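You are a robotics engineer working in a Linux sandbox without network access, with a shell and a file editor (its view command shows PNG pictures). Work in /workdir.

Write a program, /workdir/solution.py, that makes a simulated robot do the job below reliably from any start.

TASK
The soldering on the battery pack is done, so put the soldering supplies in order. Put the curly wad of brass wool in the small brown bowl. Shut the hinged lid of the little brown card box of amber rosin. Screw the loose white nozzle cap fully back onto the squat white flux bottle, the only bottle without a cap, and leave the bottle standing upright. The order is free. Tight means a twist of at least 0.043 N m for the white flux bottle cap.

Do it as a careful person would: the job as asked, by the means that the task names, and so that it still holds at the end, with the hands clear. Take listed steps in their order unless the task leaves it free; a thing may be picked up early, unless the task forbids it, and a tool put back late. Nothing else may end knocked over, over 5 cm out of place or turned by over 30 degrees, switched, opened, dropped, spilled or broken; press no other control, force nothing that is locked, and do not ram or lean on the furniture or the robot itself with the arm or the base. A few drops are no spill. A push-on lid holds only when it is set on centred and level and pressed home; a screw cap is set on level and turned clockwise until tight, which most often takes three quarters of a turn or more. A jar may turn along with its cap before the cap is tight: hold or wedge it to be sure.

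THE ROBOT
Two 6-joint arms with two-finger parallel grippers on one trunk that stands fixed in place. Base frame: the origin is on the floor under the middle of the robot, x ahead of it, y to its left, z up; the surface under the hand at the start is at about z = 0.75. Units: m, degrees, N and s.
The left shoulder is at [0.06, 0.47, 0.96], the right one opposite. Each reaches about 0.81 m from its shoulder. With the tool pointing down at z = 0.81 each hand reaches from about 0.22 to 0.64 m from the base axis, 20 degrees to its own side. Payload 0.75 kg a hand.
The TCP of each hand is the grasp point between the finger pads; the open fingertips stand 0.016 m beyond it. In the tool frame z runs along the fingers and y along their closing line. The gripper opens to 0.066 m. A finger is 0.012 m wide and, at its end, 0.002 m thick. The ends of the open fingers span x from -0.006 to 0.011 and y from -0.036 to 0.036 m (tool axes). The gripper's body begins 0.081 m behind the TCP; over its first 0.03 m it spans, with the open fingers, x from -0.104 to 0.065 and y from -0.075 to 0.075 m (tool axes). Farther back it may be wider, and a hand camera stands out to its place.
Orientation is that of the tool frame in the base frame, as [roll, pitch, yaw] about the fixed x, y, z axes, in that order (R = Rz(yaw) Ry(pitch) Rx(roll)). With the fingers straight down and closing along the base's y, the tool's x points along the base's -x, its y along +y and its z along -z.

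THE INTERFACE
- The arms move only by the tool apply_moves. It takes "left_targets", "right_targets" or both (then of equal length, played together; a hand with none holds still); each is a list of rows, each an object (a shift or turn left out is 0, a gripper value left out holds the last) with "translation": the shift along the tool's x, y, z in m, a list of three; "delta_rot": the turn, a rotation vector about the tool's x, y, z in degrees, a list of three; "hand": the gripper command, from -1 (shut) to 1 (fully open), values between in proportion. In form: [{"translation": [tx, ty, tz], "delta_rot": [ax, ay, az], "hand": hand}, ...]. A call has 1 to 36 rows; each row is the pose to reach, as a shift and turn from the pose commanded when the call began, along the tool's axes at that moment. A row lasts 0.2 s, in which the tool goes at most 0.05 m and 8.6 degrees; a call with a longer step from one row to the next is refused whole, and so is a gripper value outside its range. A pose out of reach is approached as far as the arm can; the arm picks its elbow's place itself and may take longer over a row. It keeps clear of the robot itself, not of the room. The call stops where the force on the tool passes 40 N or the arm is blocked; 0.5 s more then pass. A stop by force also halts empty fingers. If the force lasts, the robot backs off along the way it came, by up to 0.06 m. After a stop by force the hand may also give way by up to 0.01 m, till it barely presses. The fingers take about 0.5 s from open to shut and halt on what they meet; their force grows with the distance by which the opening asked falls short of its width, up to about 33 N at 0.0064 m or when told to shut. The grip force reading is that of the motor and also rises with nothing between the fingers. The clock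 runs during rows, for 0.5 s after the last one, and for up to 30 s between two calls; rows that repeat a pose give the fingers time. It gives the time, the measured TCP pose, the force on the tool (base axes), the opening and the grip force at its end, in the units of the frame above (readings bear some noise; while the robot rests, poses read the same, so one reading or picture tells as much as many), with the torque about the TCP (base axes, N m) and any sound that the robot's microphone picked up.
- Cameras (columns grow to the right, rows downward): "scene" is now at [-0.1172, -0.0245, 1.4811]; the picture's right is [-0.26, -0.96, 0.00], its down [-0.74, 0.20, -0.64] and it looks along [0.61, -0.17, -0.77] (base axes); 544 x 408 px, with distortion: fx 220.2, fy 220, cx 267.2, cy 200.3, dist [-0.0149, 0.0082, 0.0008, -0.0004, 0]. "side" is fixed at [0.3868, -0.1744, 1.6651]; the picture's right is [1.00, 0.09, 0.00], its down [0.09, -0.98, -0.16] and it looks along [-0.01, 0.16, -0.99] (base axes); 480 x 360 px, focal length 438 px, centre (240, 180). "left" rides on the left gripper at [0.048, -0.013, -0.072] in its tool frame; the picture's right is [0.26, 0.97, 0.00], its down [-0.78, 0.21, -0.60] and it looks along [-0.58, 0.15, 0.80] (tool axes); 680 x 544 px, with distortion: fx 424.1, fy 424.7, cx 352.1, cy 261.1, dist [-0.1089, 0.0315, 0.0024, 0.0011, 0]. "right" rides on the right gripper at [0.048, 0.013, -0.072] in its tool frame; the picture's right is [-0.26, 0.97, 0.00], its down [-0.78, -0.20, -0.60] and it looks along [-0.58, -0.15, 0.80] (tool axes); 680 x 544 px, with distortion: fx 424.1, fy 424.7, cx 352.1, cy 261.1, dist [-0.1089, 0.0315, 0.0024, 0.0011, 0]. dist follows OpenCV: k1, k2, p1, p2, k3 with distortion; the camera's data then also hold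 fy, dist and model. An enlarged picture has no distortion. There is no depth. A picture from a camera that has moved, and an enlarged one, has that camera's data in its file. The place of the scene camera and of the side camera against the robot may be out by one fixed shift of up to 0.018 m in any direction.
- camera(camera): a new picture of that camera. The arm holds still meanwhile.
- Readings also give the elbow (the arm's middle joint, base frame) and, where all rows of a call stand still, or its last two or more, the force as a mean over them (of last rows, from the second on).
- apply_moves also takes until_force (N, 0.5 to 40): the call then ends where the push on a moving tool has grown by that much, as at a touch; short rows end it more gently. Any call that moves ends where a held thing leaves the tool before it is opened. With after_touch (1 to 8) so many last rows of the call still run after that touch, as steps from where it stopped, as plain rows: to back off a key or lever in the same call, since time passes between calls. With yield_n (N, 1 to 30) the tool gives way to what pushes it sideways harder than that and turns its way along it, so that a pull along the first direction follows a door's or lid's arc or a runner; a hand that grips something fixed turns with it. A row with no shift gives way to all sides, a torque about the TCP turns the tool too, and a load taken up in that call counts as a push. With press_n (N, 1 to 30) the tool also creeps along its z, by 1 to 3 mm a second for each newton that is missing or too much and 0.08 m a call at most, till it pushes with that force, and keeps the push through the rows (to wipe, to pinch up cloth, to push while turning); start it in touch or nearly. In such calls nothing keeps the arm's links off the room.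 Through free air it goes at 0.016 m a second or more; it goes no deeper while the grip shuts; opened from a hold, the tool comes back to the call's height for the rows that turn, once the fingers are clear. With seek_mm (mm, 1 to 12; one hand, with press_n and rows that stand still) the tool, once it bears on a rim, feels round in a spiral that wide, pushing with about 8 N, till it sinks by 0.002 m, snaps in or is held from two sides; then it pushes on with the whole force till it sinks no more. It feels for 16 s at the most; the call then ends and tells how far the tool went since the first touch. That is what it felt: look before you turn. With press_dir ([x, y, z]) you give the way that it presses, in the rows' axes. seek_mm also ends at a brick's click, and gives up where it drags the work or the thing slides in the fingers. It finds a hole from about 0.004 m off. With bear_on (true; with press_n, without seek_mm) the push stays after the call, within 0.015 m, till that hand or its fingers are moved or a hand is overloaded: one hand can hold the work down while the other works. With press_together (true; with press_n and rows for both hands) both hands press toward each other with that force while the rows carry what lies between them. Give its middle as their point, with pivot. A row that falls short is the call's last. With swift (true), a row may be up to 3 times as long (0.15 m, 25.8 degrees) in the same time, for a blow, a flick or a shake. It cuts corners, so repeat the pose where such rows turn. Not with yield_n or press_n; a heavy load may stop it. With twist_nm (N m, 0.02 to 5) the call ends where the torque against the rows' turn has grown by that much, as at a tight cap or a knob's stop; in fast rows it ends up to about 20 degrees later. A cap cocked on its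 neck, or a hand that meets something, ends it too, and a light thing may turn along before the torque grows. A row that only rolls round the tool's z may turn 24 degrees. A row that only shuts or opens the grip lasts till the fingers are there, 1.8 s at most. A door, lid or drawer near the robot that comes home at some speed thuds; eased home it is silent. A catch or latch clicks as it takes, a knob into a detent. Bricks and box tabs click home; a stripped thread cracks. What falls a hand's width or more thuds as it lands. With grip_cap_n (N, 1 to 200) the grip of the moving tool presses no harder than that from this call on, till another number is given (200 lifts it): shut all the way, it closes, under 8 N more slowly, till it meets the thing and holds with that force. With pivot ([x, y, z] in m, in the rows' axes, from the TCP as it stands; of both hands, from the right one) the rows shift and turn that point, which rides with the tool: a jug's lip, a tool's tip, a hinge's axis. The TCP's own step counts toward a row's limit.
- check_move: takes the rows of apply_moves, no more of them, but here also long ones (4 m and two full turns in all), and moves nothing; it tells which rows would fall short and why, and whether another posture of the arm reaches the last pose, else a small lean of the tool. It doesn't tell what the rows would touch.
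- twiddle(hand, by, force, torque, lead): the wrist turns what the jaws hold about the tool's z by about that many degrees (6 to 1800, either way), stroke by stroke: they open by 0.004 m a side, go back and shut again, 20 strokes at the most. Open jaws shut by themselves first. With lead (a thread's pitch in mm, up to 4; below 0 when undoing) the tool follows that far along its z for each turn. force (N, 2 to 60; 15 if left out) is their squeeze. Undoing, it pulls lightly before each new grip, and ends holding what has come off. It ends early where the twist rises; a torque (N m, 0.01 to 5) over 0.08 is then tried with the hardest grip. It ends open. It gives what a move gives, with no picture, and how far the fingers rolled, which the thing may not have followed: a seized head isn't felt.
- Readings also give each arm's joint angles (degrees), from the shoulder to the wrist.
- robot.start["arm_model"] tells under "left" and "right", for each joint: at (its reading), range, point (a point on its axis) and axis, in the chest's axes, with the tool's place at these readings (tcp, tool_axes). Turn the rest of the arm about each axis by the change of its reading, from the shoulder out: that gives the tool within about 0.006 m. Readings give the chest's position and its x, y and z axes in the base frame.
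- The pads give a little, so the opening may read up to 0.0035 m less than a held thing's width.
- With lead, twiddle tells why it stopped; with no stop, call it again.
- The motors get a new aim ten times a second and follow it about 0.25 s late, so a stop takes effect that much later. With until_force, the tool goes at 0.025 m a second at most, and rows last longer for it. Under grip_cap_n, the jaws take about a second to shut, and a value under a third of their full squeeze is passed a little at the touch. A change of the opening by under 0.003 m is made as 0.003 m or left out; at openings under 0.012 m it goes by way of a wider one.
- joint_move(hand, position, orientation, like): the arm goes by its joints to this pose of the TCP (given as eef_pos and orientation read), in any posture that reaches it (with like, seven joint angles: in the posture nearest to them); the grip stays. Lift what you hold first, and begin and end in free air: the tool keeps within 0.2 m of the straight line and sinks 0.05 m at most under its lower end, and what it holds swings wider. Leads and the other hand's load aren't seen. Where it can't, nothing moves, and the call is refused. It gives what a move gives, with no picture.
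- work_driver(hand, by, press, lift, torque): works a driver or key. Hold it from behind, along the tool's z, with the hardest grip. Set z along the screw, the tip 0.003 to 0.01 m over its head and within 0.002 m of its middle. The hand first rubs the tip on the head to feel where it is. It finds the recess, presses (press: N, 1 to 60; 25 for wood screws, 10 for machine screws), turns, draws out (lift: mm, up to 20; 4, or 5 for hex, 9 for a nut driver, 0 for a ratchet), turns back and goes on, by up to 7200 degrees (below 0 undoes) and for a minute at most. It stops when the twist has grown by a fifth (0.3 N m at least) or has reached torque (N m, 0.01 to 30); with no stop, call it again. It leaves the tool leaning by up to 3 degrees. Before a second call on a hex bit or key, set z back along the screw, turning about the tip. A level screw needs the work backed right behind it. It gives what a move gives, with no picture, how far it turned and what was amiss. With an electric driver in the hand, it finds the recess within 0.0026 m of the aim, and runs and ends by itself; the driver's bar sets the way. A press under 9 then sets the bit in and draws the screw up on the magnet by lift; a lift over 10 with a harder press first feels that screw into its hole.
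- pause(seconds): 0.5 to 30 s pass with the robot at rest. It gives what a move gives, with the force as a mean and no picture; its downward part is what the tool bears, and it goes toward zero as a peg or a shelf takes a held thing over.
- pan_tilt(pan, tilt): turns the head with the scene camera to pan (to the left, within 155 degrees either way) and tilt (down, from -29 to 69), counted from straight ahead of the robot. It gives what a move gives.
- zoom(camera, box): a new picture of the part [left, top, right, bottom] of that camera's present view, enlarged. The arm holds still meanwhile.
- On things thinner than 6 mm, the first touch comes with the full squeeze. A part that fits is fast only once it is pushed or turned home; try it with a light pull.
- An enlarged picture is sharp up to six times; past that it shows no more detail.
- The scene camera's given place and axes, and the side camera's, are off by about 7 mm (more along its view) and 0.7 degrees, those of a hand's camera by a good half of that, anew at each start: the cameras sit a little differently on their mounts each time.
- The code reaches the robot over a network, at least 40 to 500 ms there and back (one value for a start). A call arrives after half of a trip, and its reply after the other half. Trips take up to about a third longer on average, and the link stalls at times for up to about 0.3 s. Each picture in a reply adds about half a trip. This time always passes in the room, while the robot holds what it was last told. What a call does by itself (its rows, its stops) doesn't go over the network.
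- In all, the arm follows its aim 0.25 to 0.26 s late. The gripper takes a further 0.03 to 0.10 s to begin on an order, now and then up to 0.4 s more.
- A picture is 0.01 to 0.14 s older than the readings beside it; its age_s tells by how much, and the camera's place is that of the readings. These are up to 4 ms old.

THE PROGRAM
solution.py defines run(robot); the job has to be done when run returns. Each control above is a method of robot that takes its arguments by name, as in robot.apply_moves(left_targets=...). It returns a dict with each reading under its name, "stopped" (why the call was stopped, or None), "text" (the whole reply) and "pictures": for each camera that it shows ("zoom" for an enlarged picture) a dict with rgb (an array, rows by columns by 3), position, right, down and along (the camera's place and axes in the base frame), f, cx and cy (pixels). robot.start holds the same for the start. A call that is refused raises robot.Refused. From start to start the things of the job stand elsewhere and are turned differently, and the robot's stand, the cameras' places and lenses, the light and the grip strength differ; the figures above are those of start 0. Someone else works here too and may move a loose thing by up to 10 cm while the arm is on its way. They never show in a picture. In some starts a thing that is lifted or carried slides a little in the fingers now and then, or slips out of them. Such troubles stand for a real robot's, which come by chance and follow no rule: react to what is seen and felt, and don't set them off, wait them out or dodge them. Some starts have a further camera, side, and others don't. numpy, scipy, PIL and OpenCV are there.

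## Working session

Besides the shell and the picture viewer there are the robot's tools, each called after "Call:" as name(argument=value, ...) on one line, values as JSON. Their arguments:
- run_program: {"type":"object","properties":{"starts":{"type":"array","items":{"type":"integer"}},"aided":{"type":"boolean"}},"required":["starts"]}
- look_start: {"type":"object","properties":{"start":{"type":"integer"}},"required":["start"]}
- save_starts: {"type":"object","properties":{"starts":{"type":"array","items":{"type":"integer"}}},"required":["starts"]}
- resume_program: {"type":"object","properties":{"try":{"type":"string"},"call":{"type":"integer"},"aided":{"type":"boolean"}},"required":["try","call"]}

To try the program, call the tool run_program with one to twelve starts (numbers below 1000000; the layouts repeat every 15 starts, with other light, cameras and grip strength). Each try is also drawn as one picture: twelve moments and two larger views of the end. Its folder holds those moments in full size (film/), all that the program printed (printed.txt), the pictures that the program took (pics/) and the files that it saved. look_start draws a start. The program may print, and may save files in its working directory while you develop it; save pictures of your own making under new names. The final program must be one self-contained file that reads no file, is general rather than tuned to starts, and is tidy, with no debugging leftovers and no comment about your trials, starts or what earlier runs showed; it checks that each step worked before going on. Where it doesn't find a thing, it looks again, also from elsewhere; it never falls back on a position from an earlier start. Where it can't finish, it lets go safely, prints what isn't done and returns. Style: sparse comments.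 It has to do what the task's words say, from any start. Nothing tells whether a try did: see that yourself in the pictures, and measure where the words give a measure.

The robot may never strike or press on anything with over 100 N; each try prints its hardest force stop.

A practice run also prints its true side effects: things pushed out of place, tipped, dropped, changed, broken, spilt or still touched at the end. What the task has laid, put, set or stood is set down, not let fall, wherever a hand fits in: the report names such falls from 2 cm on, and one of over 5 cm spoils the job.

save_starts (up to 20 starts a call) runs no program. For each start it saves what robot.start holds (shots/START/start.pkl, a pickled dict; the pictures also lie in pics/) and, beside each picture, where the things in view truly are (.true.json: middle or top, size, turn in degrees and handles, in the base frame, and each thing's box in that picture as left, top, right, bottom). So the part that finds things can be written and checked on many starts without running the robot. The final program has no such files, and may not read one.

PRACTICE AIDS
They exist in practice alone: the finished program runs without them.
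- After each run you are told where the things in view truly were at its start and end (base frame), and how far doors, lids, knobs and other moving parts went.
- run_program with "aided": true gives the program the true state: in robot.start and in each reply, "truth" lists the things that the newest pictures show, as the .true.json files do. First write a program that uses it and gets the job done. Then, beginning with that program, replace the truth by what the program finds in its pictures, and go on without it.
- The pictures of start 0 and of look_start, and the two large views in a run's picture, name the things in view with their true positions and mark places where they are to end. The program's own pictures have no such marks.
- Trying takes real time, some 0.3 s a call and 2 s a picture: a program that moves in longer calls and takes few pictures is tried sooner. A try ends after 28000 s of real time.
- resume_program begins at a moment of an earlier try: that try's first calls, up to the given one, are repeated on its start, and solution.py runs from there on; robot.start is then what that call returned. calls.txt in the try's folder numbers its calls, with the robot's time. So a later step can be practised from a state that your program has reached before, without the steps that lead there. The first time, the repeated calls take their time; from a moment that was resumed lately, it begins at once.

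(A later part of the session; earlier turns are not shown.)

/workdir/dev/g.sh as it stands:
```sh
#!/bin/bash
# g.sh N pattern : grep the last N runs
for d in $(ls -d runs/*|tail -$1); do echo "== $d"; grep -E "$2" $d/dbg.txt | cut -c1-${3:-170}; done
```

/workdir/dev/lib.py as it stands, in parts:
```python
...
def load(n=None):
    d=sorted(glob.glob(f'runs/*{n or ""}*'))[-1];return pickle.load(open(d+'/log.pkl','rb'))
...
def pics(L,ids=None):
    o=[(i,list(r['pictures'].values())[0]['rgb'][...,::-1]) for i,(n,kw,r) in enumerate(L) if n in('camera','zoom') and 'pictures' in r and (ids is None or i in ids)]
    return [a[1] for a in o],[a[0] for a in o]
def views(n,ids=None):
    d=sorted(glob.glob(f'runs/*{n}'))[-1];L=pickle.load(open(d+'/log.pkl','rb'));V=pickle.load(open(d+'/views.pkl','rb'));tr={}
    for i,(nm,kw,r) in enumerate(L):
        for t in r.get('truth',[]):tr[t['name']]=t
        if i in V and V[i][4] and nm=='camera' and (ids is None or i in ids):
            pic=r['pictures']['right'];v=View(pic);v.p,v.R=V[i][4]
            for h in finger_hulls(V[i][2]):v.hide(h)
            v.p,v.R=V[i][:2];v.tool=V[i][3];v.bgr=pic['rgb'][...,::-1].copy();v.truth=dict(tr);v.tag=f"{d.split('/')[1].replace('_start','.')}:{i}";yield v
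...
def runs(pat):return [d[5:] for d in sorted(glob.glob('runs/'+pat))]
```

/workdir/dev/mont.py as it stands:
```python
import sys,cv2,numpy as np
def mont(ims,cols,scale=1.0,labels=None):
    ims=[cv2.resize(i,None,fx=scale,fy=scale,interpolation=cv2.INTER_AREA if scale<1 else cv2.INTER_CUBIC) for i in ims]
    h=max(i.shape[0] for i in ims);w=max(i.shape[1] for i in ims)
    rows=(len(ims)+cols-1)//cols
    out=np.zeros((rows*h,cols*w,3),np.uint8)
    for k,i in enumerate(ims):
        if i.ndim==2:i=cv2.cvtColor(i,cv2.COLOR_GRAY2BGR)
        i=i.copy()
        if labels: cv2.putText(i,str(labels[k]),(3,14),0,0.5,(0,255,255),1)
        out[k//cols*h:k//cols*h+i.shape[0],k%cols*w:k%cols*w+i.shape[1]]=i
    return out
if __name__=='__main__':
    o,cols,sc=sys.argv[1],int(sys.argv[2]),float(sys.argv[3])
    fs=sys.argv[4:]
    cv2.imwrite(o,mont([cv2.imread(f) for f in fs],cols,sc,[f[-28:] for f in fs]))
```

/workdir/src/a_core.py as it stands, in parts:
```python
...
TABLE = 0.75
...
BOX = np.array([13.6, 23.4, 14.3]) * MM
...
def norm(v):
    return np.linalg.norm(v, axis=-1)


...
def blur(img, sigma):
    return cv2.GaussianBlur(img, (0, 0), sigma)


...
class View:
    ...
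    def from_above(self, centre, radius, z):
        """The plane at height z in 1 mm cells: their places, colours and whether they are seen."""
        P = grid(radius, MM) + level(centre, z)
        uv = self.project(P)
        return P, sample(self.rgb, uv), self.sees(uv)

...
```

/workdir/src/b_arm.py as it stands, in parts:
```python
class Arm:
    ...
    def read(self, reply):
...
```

```bash
cd /workdir; dev/g.sh 5 'TROUBLE|in bowl|hold|hover|seat \[|END|lags' 200
```

```text
== runs/019_start1
[40] in bowl [-12.25   2.99  18.  ] 42.72 [[0.532, -0.31, 0.77], -10.0, 14]
[75] hold [17.65 -0.17 40.37] [-29.89   0.21 -48.88] 0.82 [[0.438, -0.127, 0.798], 143.0, 1]
[95] hold [ 0.94 -0.   17.1 ] [-11.    -0.   -56.23] 0.98 [[0.496, -0.199, 0.78], -94.0, 0]
[114] hold [ 0.46 -0.05 19.77] [  0.31  -0.15 -57.29] 0.8 [[0.473, -0.115, 0.851], -23.0, 0]
[123] hover [ 0.12  0.03 -0.51] [[0.44, -0.127, 0.84], -23.0, 0] [[0.439, -0.128, 0.785], 143.0, 0]
[125] seat [ 1.02  1.   69.31] [[0.44, -0.126, 0.838], -23.0, 0] [[0.439, -0.128, 0.785], 143.0, 0]
[128] hold [ 0.42 -0.08 19.89] [  0.24  -0.14 -57.3 ] 0.75 [[0.473, -0.115, 0.851], -22.0, 0]
[134] hover [0.21 0.38 0.2 ] [[0.44, -0.127, 0.841], -23.0, 0] [[0.439, -0.128, 0.785], 143.0, 0]
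[136] seat [ 0.8   0.87 69.59] [[0.44, -0.127, 0.838], -23.0, 0] [[0.439, -0.128, 0.785], 143.0, 0]
[139] hold [ 0.41 -0.1  19.89] [  0.29  -0.08 -57.29] 0.76 [[0.472, -0.115, 0.85], -23.0, 0]
[145] hover [-0.19 -0.26  0.7 ] [[0.441, -0.128, 0.839], -26.0, 1] [[0.439, -0.128, 0.785], 143.0, 0]
[147] seat [ 0.71 -0.83 71.83] [[0.441, -0.128, 0.838], -26.0, 1] [[0.439, -0.128, 0.785], 143.0, 0]
[150] hold [ 0.58 -0.14 21.94] [  0.93   0.3  -57.29] 0.72 [[0.472, -0.115, 0.849], -26.0, 1]
[160] hover [-0.34 -0.43  0.9 ] [[0.441, -0.126, 0.842], -26.0, 1] [[0.439, -0.128, 0.785], 143.0, 0]
[162] seat [ 0.66  1.16 69.52] [[0.441, -0.127, 0.838], -26.0, 1] [[0.439, -0.128, 0.785], 143.0, 0]
[165] hold [ 0.44 -0.18 22.35] [  0.67   0.23 -57.29] 0.71 [[0.473, -0.114, 0.851], -26.0, 0]
[171] hover [0.08 0.15 1.29] [[0.439, -0.127, 0.841], -26.0, 1] [[0.439, -0.128, 0.785], 143.0, 0]
[173] seat [-2.09 -0.99 64.46] [[0.438, -0.128, 0.831], -26.0, 1] [[0.437, -0.129, 0.785], 143.0, 1]
[208] lags [0.21 0.41 0.42 0.16 0.18 0.33 0.3  0.02 0.16 0.22 0.42 0.29 0.41 0.32 0.31 0.61 0.1  0.67 0.7  0.79 0.93]
[214] END [0.93 1.   1.   0.89 0.82 0.76 0.76 0.75 0.75 0.75 0.74 0.72 0.71] [[0.432, -0.133, 0.827], -62.0, 0] [[0.432, -0.133, 0.785], 108.0, 0]
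== runs/019_start3
[39] in bowl [ 3.91  5.38 18.  ] 43.32 [[0.566, -0.244, 0.772], -103.0, 2]
[50] TROUBLE the lid did not shut
[124] TROUBLE the box is nowhere to be seen
[146] hold [16.22  0.   41.38] [-28.82  -0.05 -49.52] 0.86 [[0.446, -0.124, 0.797], 152.0, 1]
[168] hold [ 2.    0.07 20.27] [-11.89  -0.18 -56.05] 0.96 [[0.514, -0.205, 0.782], -141.0, 1]
[188] hold [ 0.06 -0.05 20.61] [  0.43  -0.26 -57.29] 0.74 [[0.481, -0.112, 0.851], -90.0, 0]
[196] hover [0.44 0.05 0.2 ] [[0.449, -0.124, 0.841], -89.0, 0] [[0.448, -0.125, 0.785], 152.0, 0]
[198] seat [ 0.58  0.73 69.61] [[0.449, -0.124, 0.838], -89.0, 0] [[0.448, -0.125, 0.785], 152.0, 0]
[201] hold [ 0.   -0.07 20.77] [  0.32  -0.27 -57.29] 0.74 [[0.48, -0.113, 0.851], -89.0, 0]
[213] hover [0.37 0.36 0.31] [[0.449, -0.124, 0.841], -89.0, 0] [[0.448, -0.125, 0.785], 152.0, 0]
[215] seat [-1.08 -0.94 63.28] [[0.447, -0.125, 0.831], -89.0, 1] [[0.447, -0.126, 0.785], 152.0, 1]
[251] lags [ 0.23  0.08  0.29  0.35 -0.01  0.3   0.35  0.32  0.06  0.57  0.34  0.5   0.39  0.63  0.49  0.46  0.38  0.56  0.22  0.71  0.92  0.92]
[257] END [0.91 0.99 1.   0.92 0.81 0.8  0.76 0.75 0.76 0.75 0.73 0.72 0.7 ] [[0.451, -0.131, 0.827], -145.0, 0] [[0.451, -0.131, 0.785], 86.0, 0]
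== runs/019_start5
[40] in bowl [ 6.52 -3.71 18.  ] 44.78 [[0.571, -0.284, 0.772], 177.0, 3]
[120] TROUBLE the box does not stay put
[164] hold [10.35  0.07 44.86] [-17.29   0.02 -54.63] 0.9 [[0.433, -0.122, 0.795], 90.0, 0]
[185] hold [ 2.5   0.08 19.58] [-11.5    0.12 -56.13] 0.99 [[0.493, -0.19, 0.78], -94.0, 0]
[205] hold [ 1.26 -0.04 20.74] [  0.21  -0.63 -57.29] 0.77 [[0.466, -0.107, 0.853], -14.0, 1]
[218] hover [ 1.11  1.06 -0.36] [[0.436, -0.12, 0.84], -14.0, 1] [[0.434, -0.121, 0.785], 90.0, 0]
[220] seat [ 2.04  1.63 69.74] [[0.436, -0.119, 0.838], -14.0, 1] [[0.434, -0.121, 0.785], 90.0, 0]
[223] hold [ 1.23 -0.06 20.85] [  0.14  -0.61 -57.29] 0.76 [[0.466, -0.108, 0.852], -14.0, 0]
[230] hover [ 0.48 -0.08 -0.17] [[0.435, -0.121, 0.841], -14.0, 0] [[0.434, -0.121, 0.785], 90.0, 0]
[232] seat [ 0.37 -0.24 63.1 ] [[0.435, -0.121, 0.831], -14.0, 1] [[0.435, -0.122, 0.785], 90.0, 0]
[274] lags [0.29 0.3  0.51 0.49 0.48 0.68 0.62 0.33 0.6  0.54 0.39 0.47 0.25 0.38 0.33 0.39 0.23 0.26 0.63 0.89 0.81 0.71 0.54 0.79 1.14 1.   1.27]
[280] END [0.94 1.   1.   0.9  0.84 0.81 0.76 0.76 0.76 0.75 0.75 0.73 0.72] [[0.424, -0.122, 0.827], -162.0, 0] [[0.424, -0.122, 0.785], -58.0, 0]
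== runs/019_start6
[26] TROUBLE the arm stopped: stopped in row 4 (right hand): the held thing left the tool; the commanded pose is now the measured one
[72] TROUBLE there is no free way
[83] TROUBLE the arm stopped: stopped in row 10 (right hand): the force on the tool passed its limit at 40 N (the readings are from after the stop); the commanded pose is now the measured one
[119] hold [ 2.65 -0.42 47.32] [  0.15   0.78 -57.29] 0.87 [[0.469, -0.153, 0.798], 103.0, 0]
[139] hold [ 4.67  0.03 20.91] [-21.43   0.28 -53.13] 0.99 [[0.523, -0.223, 0.779], -80.0, 1]
[158] hold [ 0.95 -0.05 19.86] [ -0.09  -0.34 -57.29] 0.84 [[0.505, -0.138, 0.852], 0.0, 1]
[165] hover [ 0.37 -0.13 -0.57] [[0.469, -0.151, 0.839], 0.0, 0] [[0.468, -0.152, 0.785], 103.0, 0]
[167] seat [ 1.41  0.71 69.94] [[0.469, -0.15, 0.838], 0.0, 0] [[0.468, -0.152, 0.785], 103.0, 0]
[170] hold [ 0.8  -0.13 20.29] [ -0.44  -0.36 -57.29] 0.72 [[0.501, -0.141, 0.851], 0.0, 0]
[176] hover [ 0.15 -0.54  0.28] [[0.469, -0.152, 0.84], 0.0, 0] [[0.468, -0.152, 0.785], 103.0, 0]
[178] seat [ 1.19 -0.12 69.51] [[0.47, -0.151, 0.838], 0.0, 0] [[0.468, -0.152, 0.785], 103.0, 0]
[181] hold [ 0.74 -0.14 20.43] [ -0.51  -0.36 -57.29] 0.75 [[0.503, -0.141, 0.851], 0.0, 0]
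[189] hover [ 0.26  0.13 -0.53] [[0.469, -0.152, 0.84], 0.0, 1] [[0.468, -0.152, 0.785], 103.0, 0]
[191] seat [ 0.67 -0.75 69.18] [[0.469, -0.152, 0.838], 0.0, 1] [[0.468, -0.152, 0.785], 103.0, 0]
[194] hold [ 0.7  -0.15 20.47] [ -0.51  -0.34 -57.29] 0.77 [[0.503, -0.141, 0.852], 0.0, 0]
[207] hover [0.14 0.62 0.64] [[0.47, -0.149, 0.842], 0.0, 0] [[0.468, -0.152, 0.785], 103.0, 0]
[209] seat [ 1.06  1.63 68.94] [[0.47, -0.15, 0.838], 0.0, 0] [[0.468, -0.152, 0.785], 103.0, 0]
[212] hold [ 0.72 -0.15 20.51] [ -0.56  -0.34 -57.29] 0.7 [[0.502, -0.141, 0.851], 0.0, 0]
[222] hover [0.52 0.09 0.59] [[0.469, -0.151, 0.842], 0.0, 0] [[0.468, -0.152, 0.785], 103.0, 0]
[224] seat [-2.59 -1.24 62.82] [[0.467, -0.152, 0.832], 0.0, 1] [[0.466, -0.152, 0.785], 103.0, 1]
[262] lags [0.33 0.56 0.3  0.57 0.6  0.46 0.22 0.22 0.39 0.53 0.46 0.45 0.53 0.5  0.68 0.35 0.63 0.37 0.7  0.81 0.28 0.99 0.87 0.96]
[268] END [0.92 0.99 1.   0.88 0.82 0.79 0.76 0.75 0.76 0.75 0.74 0.73 0.72] [[0.458, -0.156, 0.827], -86.0, 0] [[0.458, -0.156, 0.785], 17.0, 0]
== runs/019_start8
[38] in bowl [ 6.32 -4.93 18.  ] 42.95 [[0.545, -0.268, 0.772], 131.0, 52]
[163] TROUBLE the box does not stay put
[285] TROUBLE the box does not stay put
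[304] hold [15.81 -0.18 43.7 ] [-23.81   0.22 -52.11] 0.9 [[0.431, -0.116, 0.794], 178.0, 0]
[327] hold [ 0.92  0.03 17.35] [-11.88  -0.25 -56.05] 0.98 [[0.491, -0.187, 0.779], -93.0, 0]
[347] hold [ 0.04  0.08 20.9 ] [ -0.    -1.   -57.29] 0.82 [[0.466, -0.102, 0.851], -13.0, 1]
[355] hover [ 0.08 -0.1   0.8 ] [[0.432, -0.116, 0.841], -13.0, 0] [[0.431, -0.116, 0.785], 178.0, 0]
[357] seat [-0.6  -0.61 63.07] [[0.431, -0.117, 0.831], -13.0, 0] [[0.431, -0.117, 0.785], 178.0, 0]
[398] lags [0.43 0.39 0.33 0.22 0.47 0.35 0.41 0.41 0.51 0.44 0.42 0.42 0.2  0.33 0.56 0.18 0.22 0.52 0.44 0.59 0.67 0.58 0.68 1.   0.66 1.   1.  ]
[404] END [0.91 0.99 1.   0.9  0.82 0.8  0.76 0.76 0.75 0.74 0.74 0.73 0.71] [[0.425, -0.12, 0.827], -172.0, 0] [[0.425, -0.12, 0.785], 19.0, 0]
```

```bash
cd /workdir; sed -n '11,48p' runs/019_start6/dbg.txt | cut -c1-190; for s in 3 5 8; do grep -A8 -m1 'STEP shut' runs/019_start$s/dbg.txt | cut -c1-120| tail -7; done; python3 - <<'EOF'
exec(open('dev/lib.py').read())
ims=[];lab=[]
for s,lo,hi,n in((6,16,84,9),(3,49,50,1),(5,41,46,1),(8,39,44,1)):
    L=load(f'019_start{s}');im,ii=pics(L,range(lo,hi+1));ims+=im[:n];lab+=[f'{s}_{i}' for i in ii[:n]]
cv2.imwrite('view/a.png',mont(ims,4,.55,lab))
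EOF
```

```text
[15] missing []
[15] STEP stow_wool
[15] saved
[15] best 3.02 [45.25 38.91 79.81  0.91 42.86  2.41]
[18] sight wool 0.03 [511.  -31.5 758. ] [ 1.5 -2. ] [[0.518, -0.029, 0.758], -110.0, 0]
[23] settled [-1.03  0.02 -1.33] [[0.518, -0.029, 0.758], -110.0, 0]
[25] clasp p [499.25 -29.61 772.05] q5 1.1 lead [-0.01 -1.53 -0.13 -0.07 -0.29 -0.06] F [0.5, 0.6, -0.9] Mz 0.02 w 0.0128 8.8 
[25] best 0.33 [44.34 52.23 55.05  1.62 54.39  1.09]
[26] TROUBLE the arm stopped: stopped in row 4 (right hand): the held thing left the tool; the commanded pose is now the measured one
[27] letgo p [500.87 -27.3  802.74] q5 1.07 lead [ 0.01 -0.02  0.04 -0.   -0.02  0.01] F [-11.0, -10.7, 0.9] Mz -0.04 w 0.0 0.1 
[30] STEP stow_wool
[30] saved
[30] best 2.96 [  44.17   47.75   58.79   -6.49   50.09 -160.02]
[35] sight wool 0.03 [515. -19. 758.] [ 4.  12.5] [[0.519, -0.015, 0.758], -93.0, 0]
[38] settled [-0.67 -0.93 -0.58] [[0.519, -0.015, 0.758], -93.0, 0]
[40] clasp p [505.7  -13.39 766.45] q5 -154.94 lead [ 0.01 -1.8  -0.36 -0.03 -0.1   0.2 ] F [-0.3, -1.4, -1.2] Mz 0.06 w 0.0227 8.6 
[40] best 0.4 [  47.31   53.36   55.48   -8.36   48.39 -156.15]
[43] sight bowl 0.03 False False [[0.584, -0.343, 0.764], 173.0, 0]
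[43] sight bowl 0.13 False False [[0.584, -0.343, 0.764], 173.0, 0]
[43] best 0.16 [26.94 15.98 88.13  1.63 75.47  4.99]
[47] sight bowl 0.22 False False [[0.584, -0.343, 0.764], 173.0, 0]
[47] best 0.42 [ 25.79  17.35  85.53  -0.63  46.75 154.92]
[51] sight bowl 0.22 False False [[0.584, -0.343, 0.764], 173.0, 0]
[51] best 0.16 [43.62 22.01 78.93  1.63 78.65  4.67]
[55] sight bowl 0.22 False False [[0.584, -0.343, 0.764], 173.0, 0]
[55] best 0.4 [53.   30.64 69.85  0.89 69.12  4.56]
[58] sight bowl 0.22 False False [[0.584, -0.343, 0.764], 173.0, 0]
[58] best 0.16 [ 31.06   6.65 101.28   1.63  71.65   5.61]
[61] sight bowl 0.22 False False [[0.584, -0.343, 0.764], 173.0, 0]
[61] best 0.4 [35.21 34.06 63.99  0.93 71.55  4.4 ]
[64] sight bowl 0.22 False False [[0.584, -0.343, 0.764], 173.0, 0]
[64] best 0.39 [ 43.42  43.4   53.43  -2.12  32.82 155.32]
[68] sight bowl 0.22 False False [[0.584, -0.343, 0.764], 173.0, 0]
[68] best 0.16 [23.55 34.08 58.98  1.63 86.51  4.21]
[72] sight bowl 0.22 [ 583. -342.  750.] [-67. -92.] [[0.584, -0.343, 0.764], 173.0, 0]
[72] TROUBLE there is no free way
[73] letgo p [ 531.17 -255.63  957.52] q5 4.66 lead [-0.18 -1.7  -0.6   0.    0.16 -0.45] F [4.7, 2.5, -0.8] Mz -0.04 w 0.0199 9.1 
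[76] STEP shut_box
[39] best 0.83 [ 49.03  55.69  50.67  15.08  44.49 133.18]
[42] sight box 0.03 [442.5  70.5 750. ] [-2.  2.] [[0.45, 0.07, 0.757], -90.0, 0]
[43] sight box 0.03 [442.5  70.  750. ] [ 0.  -0.5] [[0.45, 0.07, 0.757], -90.0, 0]
[47] lid p [423.31  60.4  777.17] q5 134.29 lead [-0.03  0.24 -0.08  0.03  0.54 -0.1 ] F [2.3, 1.7, 8.1] Mz 0.03 w 0.022
[47] [ 0.73 -0.03  0.31]
[50] LID [[0.448, 0.07, 0.765], -0.0] [[0.45, 0.07, 0.757], -90.0, 0]
[50] sight box 0.12 False False [[0.45, 0.07, 0.757], -90.0, 0]
[40] best 0.87 [ 51.36  55.51  51.38   9.56  45.61 132.29]
[43] sight box 0.03 False False [[0.45, 0.07, 0.757], -90.0, 0]
[43] sight box 0.13 False False [[0.45, 0.07, 0.757], -90.0, 0]
[43] best 0.35 [  45.95   38.24   54.27    1.69   58.22 -162.63]
[48] sight box 0.22 False False [[0.45, 0.07, 0.757], -90.0, 0]
[48] best 0.5 [ 58.88  28.03  72.5   -7.04  39.74 153.62]
[53] sight box 0.22 [459.46  58.98 750.  ] [13.5 -3.5] [[0.45, 0.07, 0.757], -90.0, 0]
[38] best 0.92 [ 50.81  56.85  49.34   9.27  45.71 133.25]
[41] sight box 0.03 False False [[0.45, 0.07, 0.757], -90.0, 0]
[41] sight box 0.13 False False [[0.45, 0.07, 0.757], -90.0, 0]
[41] best 0.34 [  47.02   38.21   54.55    0.75   57.22 -160.13]
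[46] sight box 0.22 False False [[0.45, 0.07, 0.757], -90.0, 0]
[46] best 0.59 [ 59.01  27.12  75.68  -7.84  36.89 155.43]
[51] sight box 0.22 False False [[0.45, 0.07, 0.757], -90.0, 0]
```

View /workdir/view/a.png

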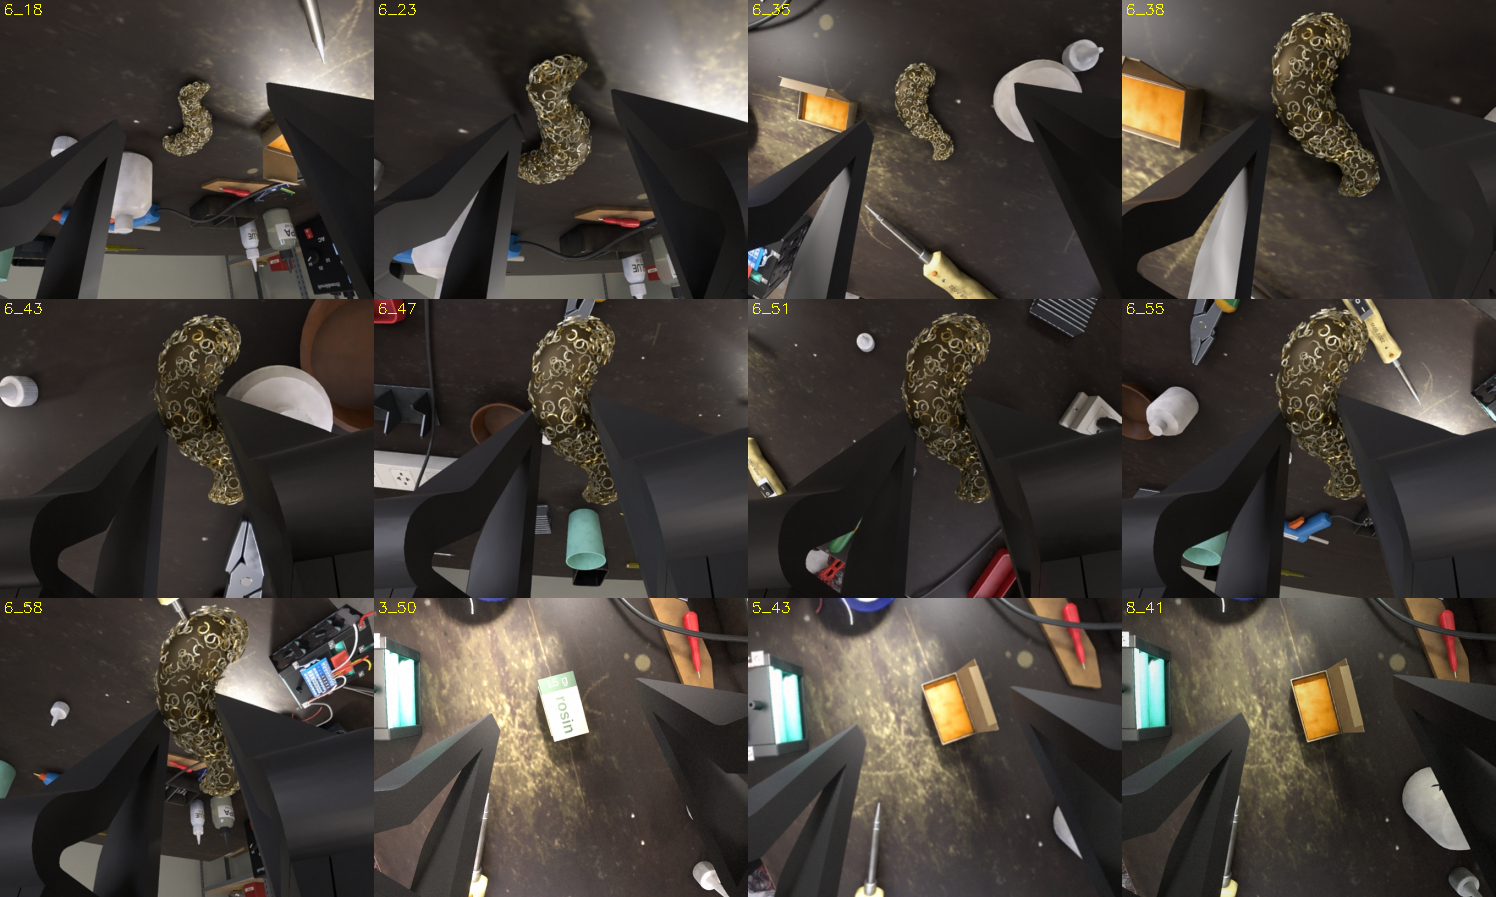

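```bash
cd /workdir; cat > dev/t7.py <<'EOF'
exec(open('dev/lib.py').read())
ims=[]
for n,i in(('019_start3',42),('019_start5',43),('019_start5',48),('019_start8',41),('019_start8',46),('018_start7',59),('019_start3',50),('018_start7',66),('018_start2',50),('018_start5',69)):
    v=next(views(n,[i]));c=np.array(v.truth['rosin box']['centre'])
    P,rgb,seen=v.from_above(c,.05,TABLE+BOX[2])
    r,g,b=cv2.split(blur(rgb,1));amber=(r>110)&(g>.45*r)&(g<.93*r)&(b<.55*g)|(r>200)&(b<.8*g)
    m=amber&(r>.8*cv2.dilate(r*amber,np.ones((21,21))))
    be=np.median(rgb,(0,1));q=(g/be[1])/(r/be[0]);print(v.tag,be,np.percentile(r-b,[50,80,95]),(q>1.15).sum())
    ims.append(np.vstack([rgb[...,::-1],np.dstack([m*255]*3),np.dstack([np.clip((r-b)*1.5,0,255)]*3),np.dstack([q*0,(q>1.15)*255,(q<.94)*255])]).astype(np.uint8))
cv2.imwrite('view/a.png',mont(ims,10,1.4))
EOF
python3 dev/t7.py; sed -n '49,62p' runs/019_start6/dbg.txt | cut -c1-190; grep 'shut 0' runs/019*/dbg.txt
```

```text
019.3:42 [147.11 121.78  92.14] [ 43.06  70.84 122.23] 406
019.5:43 [156.92 140.46 108.34] [ 37.56  58.18 148.  ] 0
019.5:48 [139.83 125.24 103.49] [ 33.31  44.46 125.99] 0
019.8:41 [113.39  98.97  70.86] [ 33.58  51.01 161.34] 0
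019.8:46 [114.05 102.75  74.77] [ 33.43  47.   160.1 ] 0
018.7:59 [134.77 110.77  83.33] [ 39.9   61.8  126.88] 152
019.3:50 [117.22 104.81  93.58] [19.86 52.95 68.  ] 455
018.7:66 [121.15 109.93  94.19] [19.45 51.04 62.91] 383
018.2:50 [99.75 95.11 78.74] [13.29 30.97 38.94] 346
018.5:69 [141.84 130.19 108.34] [19.77 40.68 50.26] 370
[76] saved
[76] best 2.27 [ 45.61  61.28  41.95  17.9   44.16 132.1 ]
[80] sight box 0.03 [496.   67.5 750. ] [5.5 0. ] [[0.5, 0.07, 0.757], -90.0, 0]
[81] sight box 0.03 [495.5  67.5 750. ] [-0.5  0. ] [[0.5, 0.07, 0.757], -90.0, 0]
[83] TROUBLE the arm stopped: stopped in row 10 (right hand): the force on the tool passed its limit at 40 N (the readings are from after the stop); the commanded pose is now the measured on
[86] STEP shut_box
[86] saved
[86] best 2.5 [ 44.83  58.97  48.93  24.1   35.6  126.  ]
[90] sight box 0.03 [495.5  67.5 750. ] [0. 0.] [[0.5, 0.07, 0.757], -90.0, 0]
[91] sight box 0.03 [495.5  67.5 750. ] [0. 0.] [[0.5, 0.07, 0.757], -90.0, 0]
[95] lid p [475.81  57.25 775.8 ] q5 120.28 lead [ 0.09  0.27 -0.05 -0.84  0.51  0.93] F [-2.6, -2.4, 8.2] Mz -0.13 w 0.0218 1.2  stops so far: 1, the hardest at 40 N
[95] [ 1.45 -0.04  1.47]
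[98] LID [[0.497, 0.07, 0.765], -0.0] [[0.499, 0.07, 0.757], -90.0, 0]
[98] sight box 0.12 False False [[0.499, 0.07, 0.757], -90.0, 0]
runs/019_start1/dbg.txt:[60] shut 0.78
runs/019_start3/dbg.txt:[50] shut 0.54
runs/019_start5/dbg.txt:[148] shut 0.78
runs/019_start6/dbg.txt:[98] shut 0.76
```

View /workdir/view/a.png

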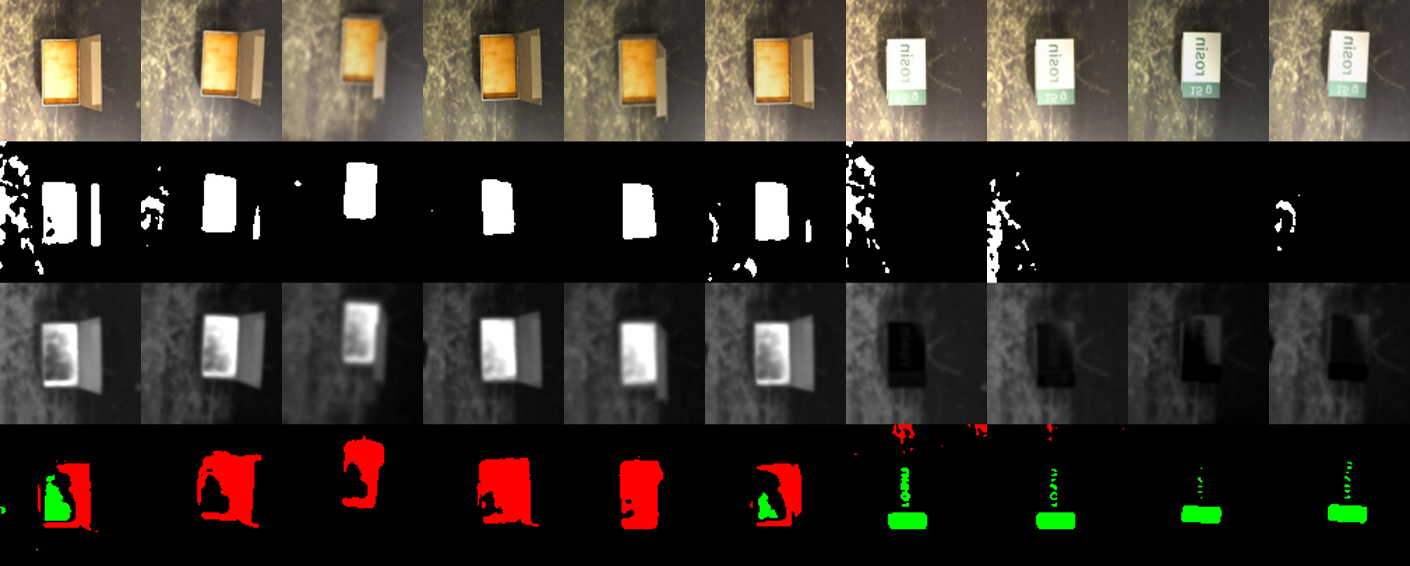

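```bash
cd /workdir; python3 - <<'EOF'
exec(open('dev/lib.py').read())
L=load('019_start6')
for i in(81,82,83,84):r=L[i][2];print(i,r.get('right_joint angles'),r.get('right_ft_force'),r.get('right_eef_pos'),[l for l in r['text'].split('\n') if 'sound' in l or 'heard' in l])
D=[]
for n in runs('018*')+runs('019*'):
    for nm,kw,r in load(n):
        if nm=='apply_moves' and 'right_ft_force' in r:D.append((r['right_joint angles'][3],r['right_joint angles'][5],norm(r['right_ft_force'])))
D=np.array(D)
for a in range(30,100,5):
    m=(D[:,0]>=a)&(D[:,0]<a+5)
    if m.any():print('elbow',a,m.sum(),np.percentile(D[m,2],[50,95,100]))
for a in range(10,50,5):
    m=(D[:,1]>=a)&(D[:,1]<a+5)
    if m.any():print('wrist',a,m.sum(),np.percentile(D[m,2],[50,95,100]))
EOF
```

```text
81 None None None []
82 [45.1, 62.5, 0.0, 39.6, 17.8, 45.5, 132.1] [-26.6, -25.3, 2.7] [0.5198, 0.0537, 0.8214] []
83 [45.7, 63.9, 0.0, 41.6, 18.6, 42.2, 130.8] [-26.0, -25.2, 4.0] [0.5133, 0.056, 0.7958] []
84 [45.7, 64.0, 0.0, 41.7, 18.7, 41.5, 130.7] [11.8, 14.5, -5.6] [0.5151, 0.0569, 0.7961] []
elbow 35 1 [36.81 36.81 36.81]
elbow 40 4 [21.38 34.45 36.43]
elbow 45 57 [10.58 31.55 33.59]
elbow 50 99 [10.98 28.54 30.82]
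elbow 55 222 [18.17 27.91 29.63]
elbow 60 132 [ 9.99 26.34 28.78]
elbow 65 121 [10.77 25.61 27.47]
elbow 70 680 [10.56 23.89 30.23]
elbow 75 193 [ 9.77 22.87 27.59]
elbow 80 30 [ 8.5  18.71 24.18]
elbow 85 68 [ 9.09 19.49 21.  ]
elbow 90 66 [ 7.92 17.18 18.98]
elbow 95 33 [ 9.57 17.37 18.06]
wrist 20 16 [ 7.33 13.24 13.78]
wrist 25 70 [ 7.03 22.55 24.79]
wrist 30 63 [ 8.53 24.51 26.91]
wrist 35 115 [ 9.12 25.27 31.52]
wrist 40 124 [13.55 26.91 36.43]
wrist 45 113 [21.77 30.39 36.81]
```

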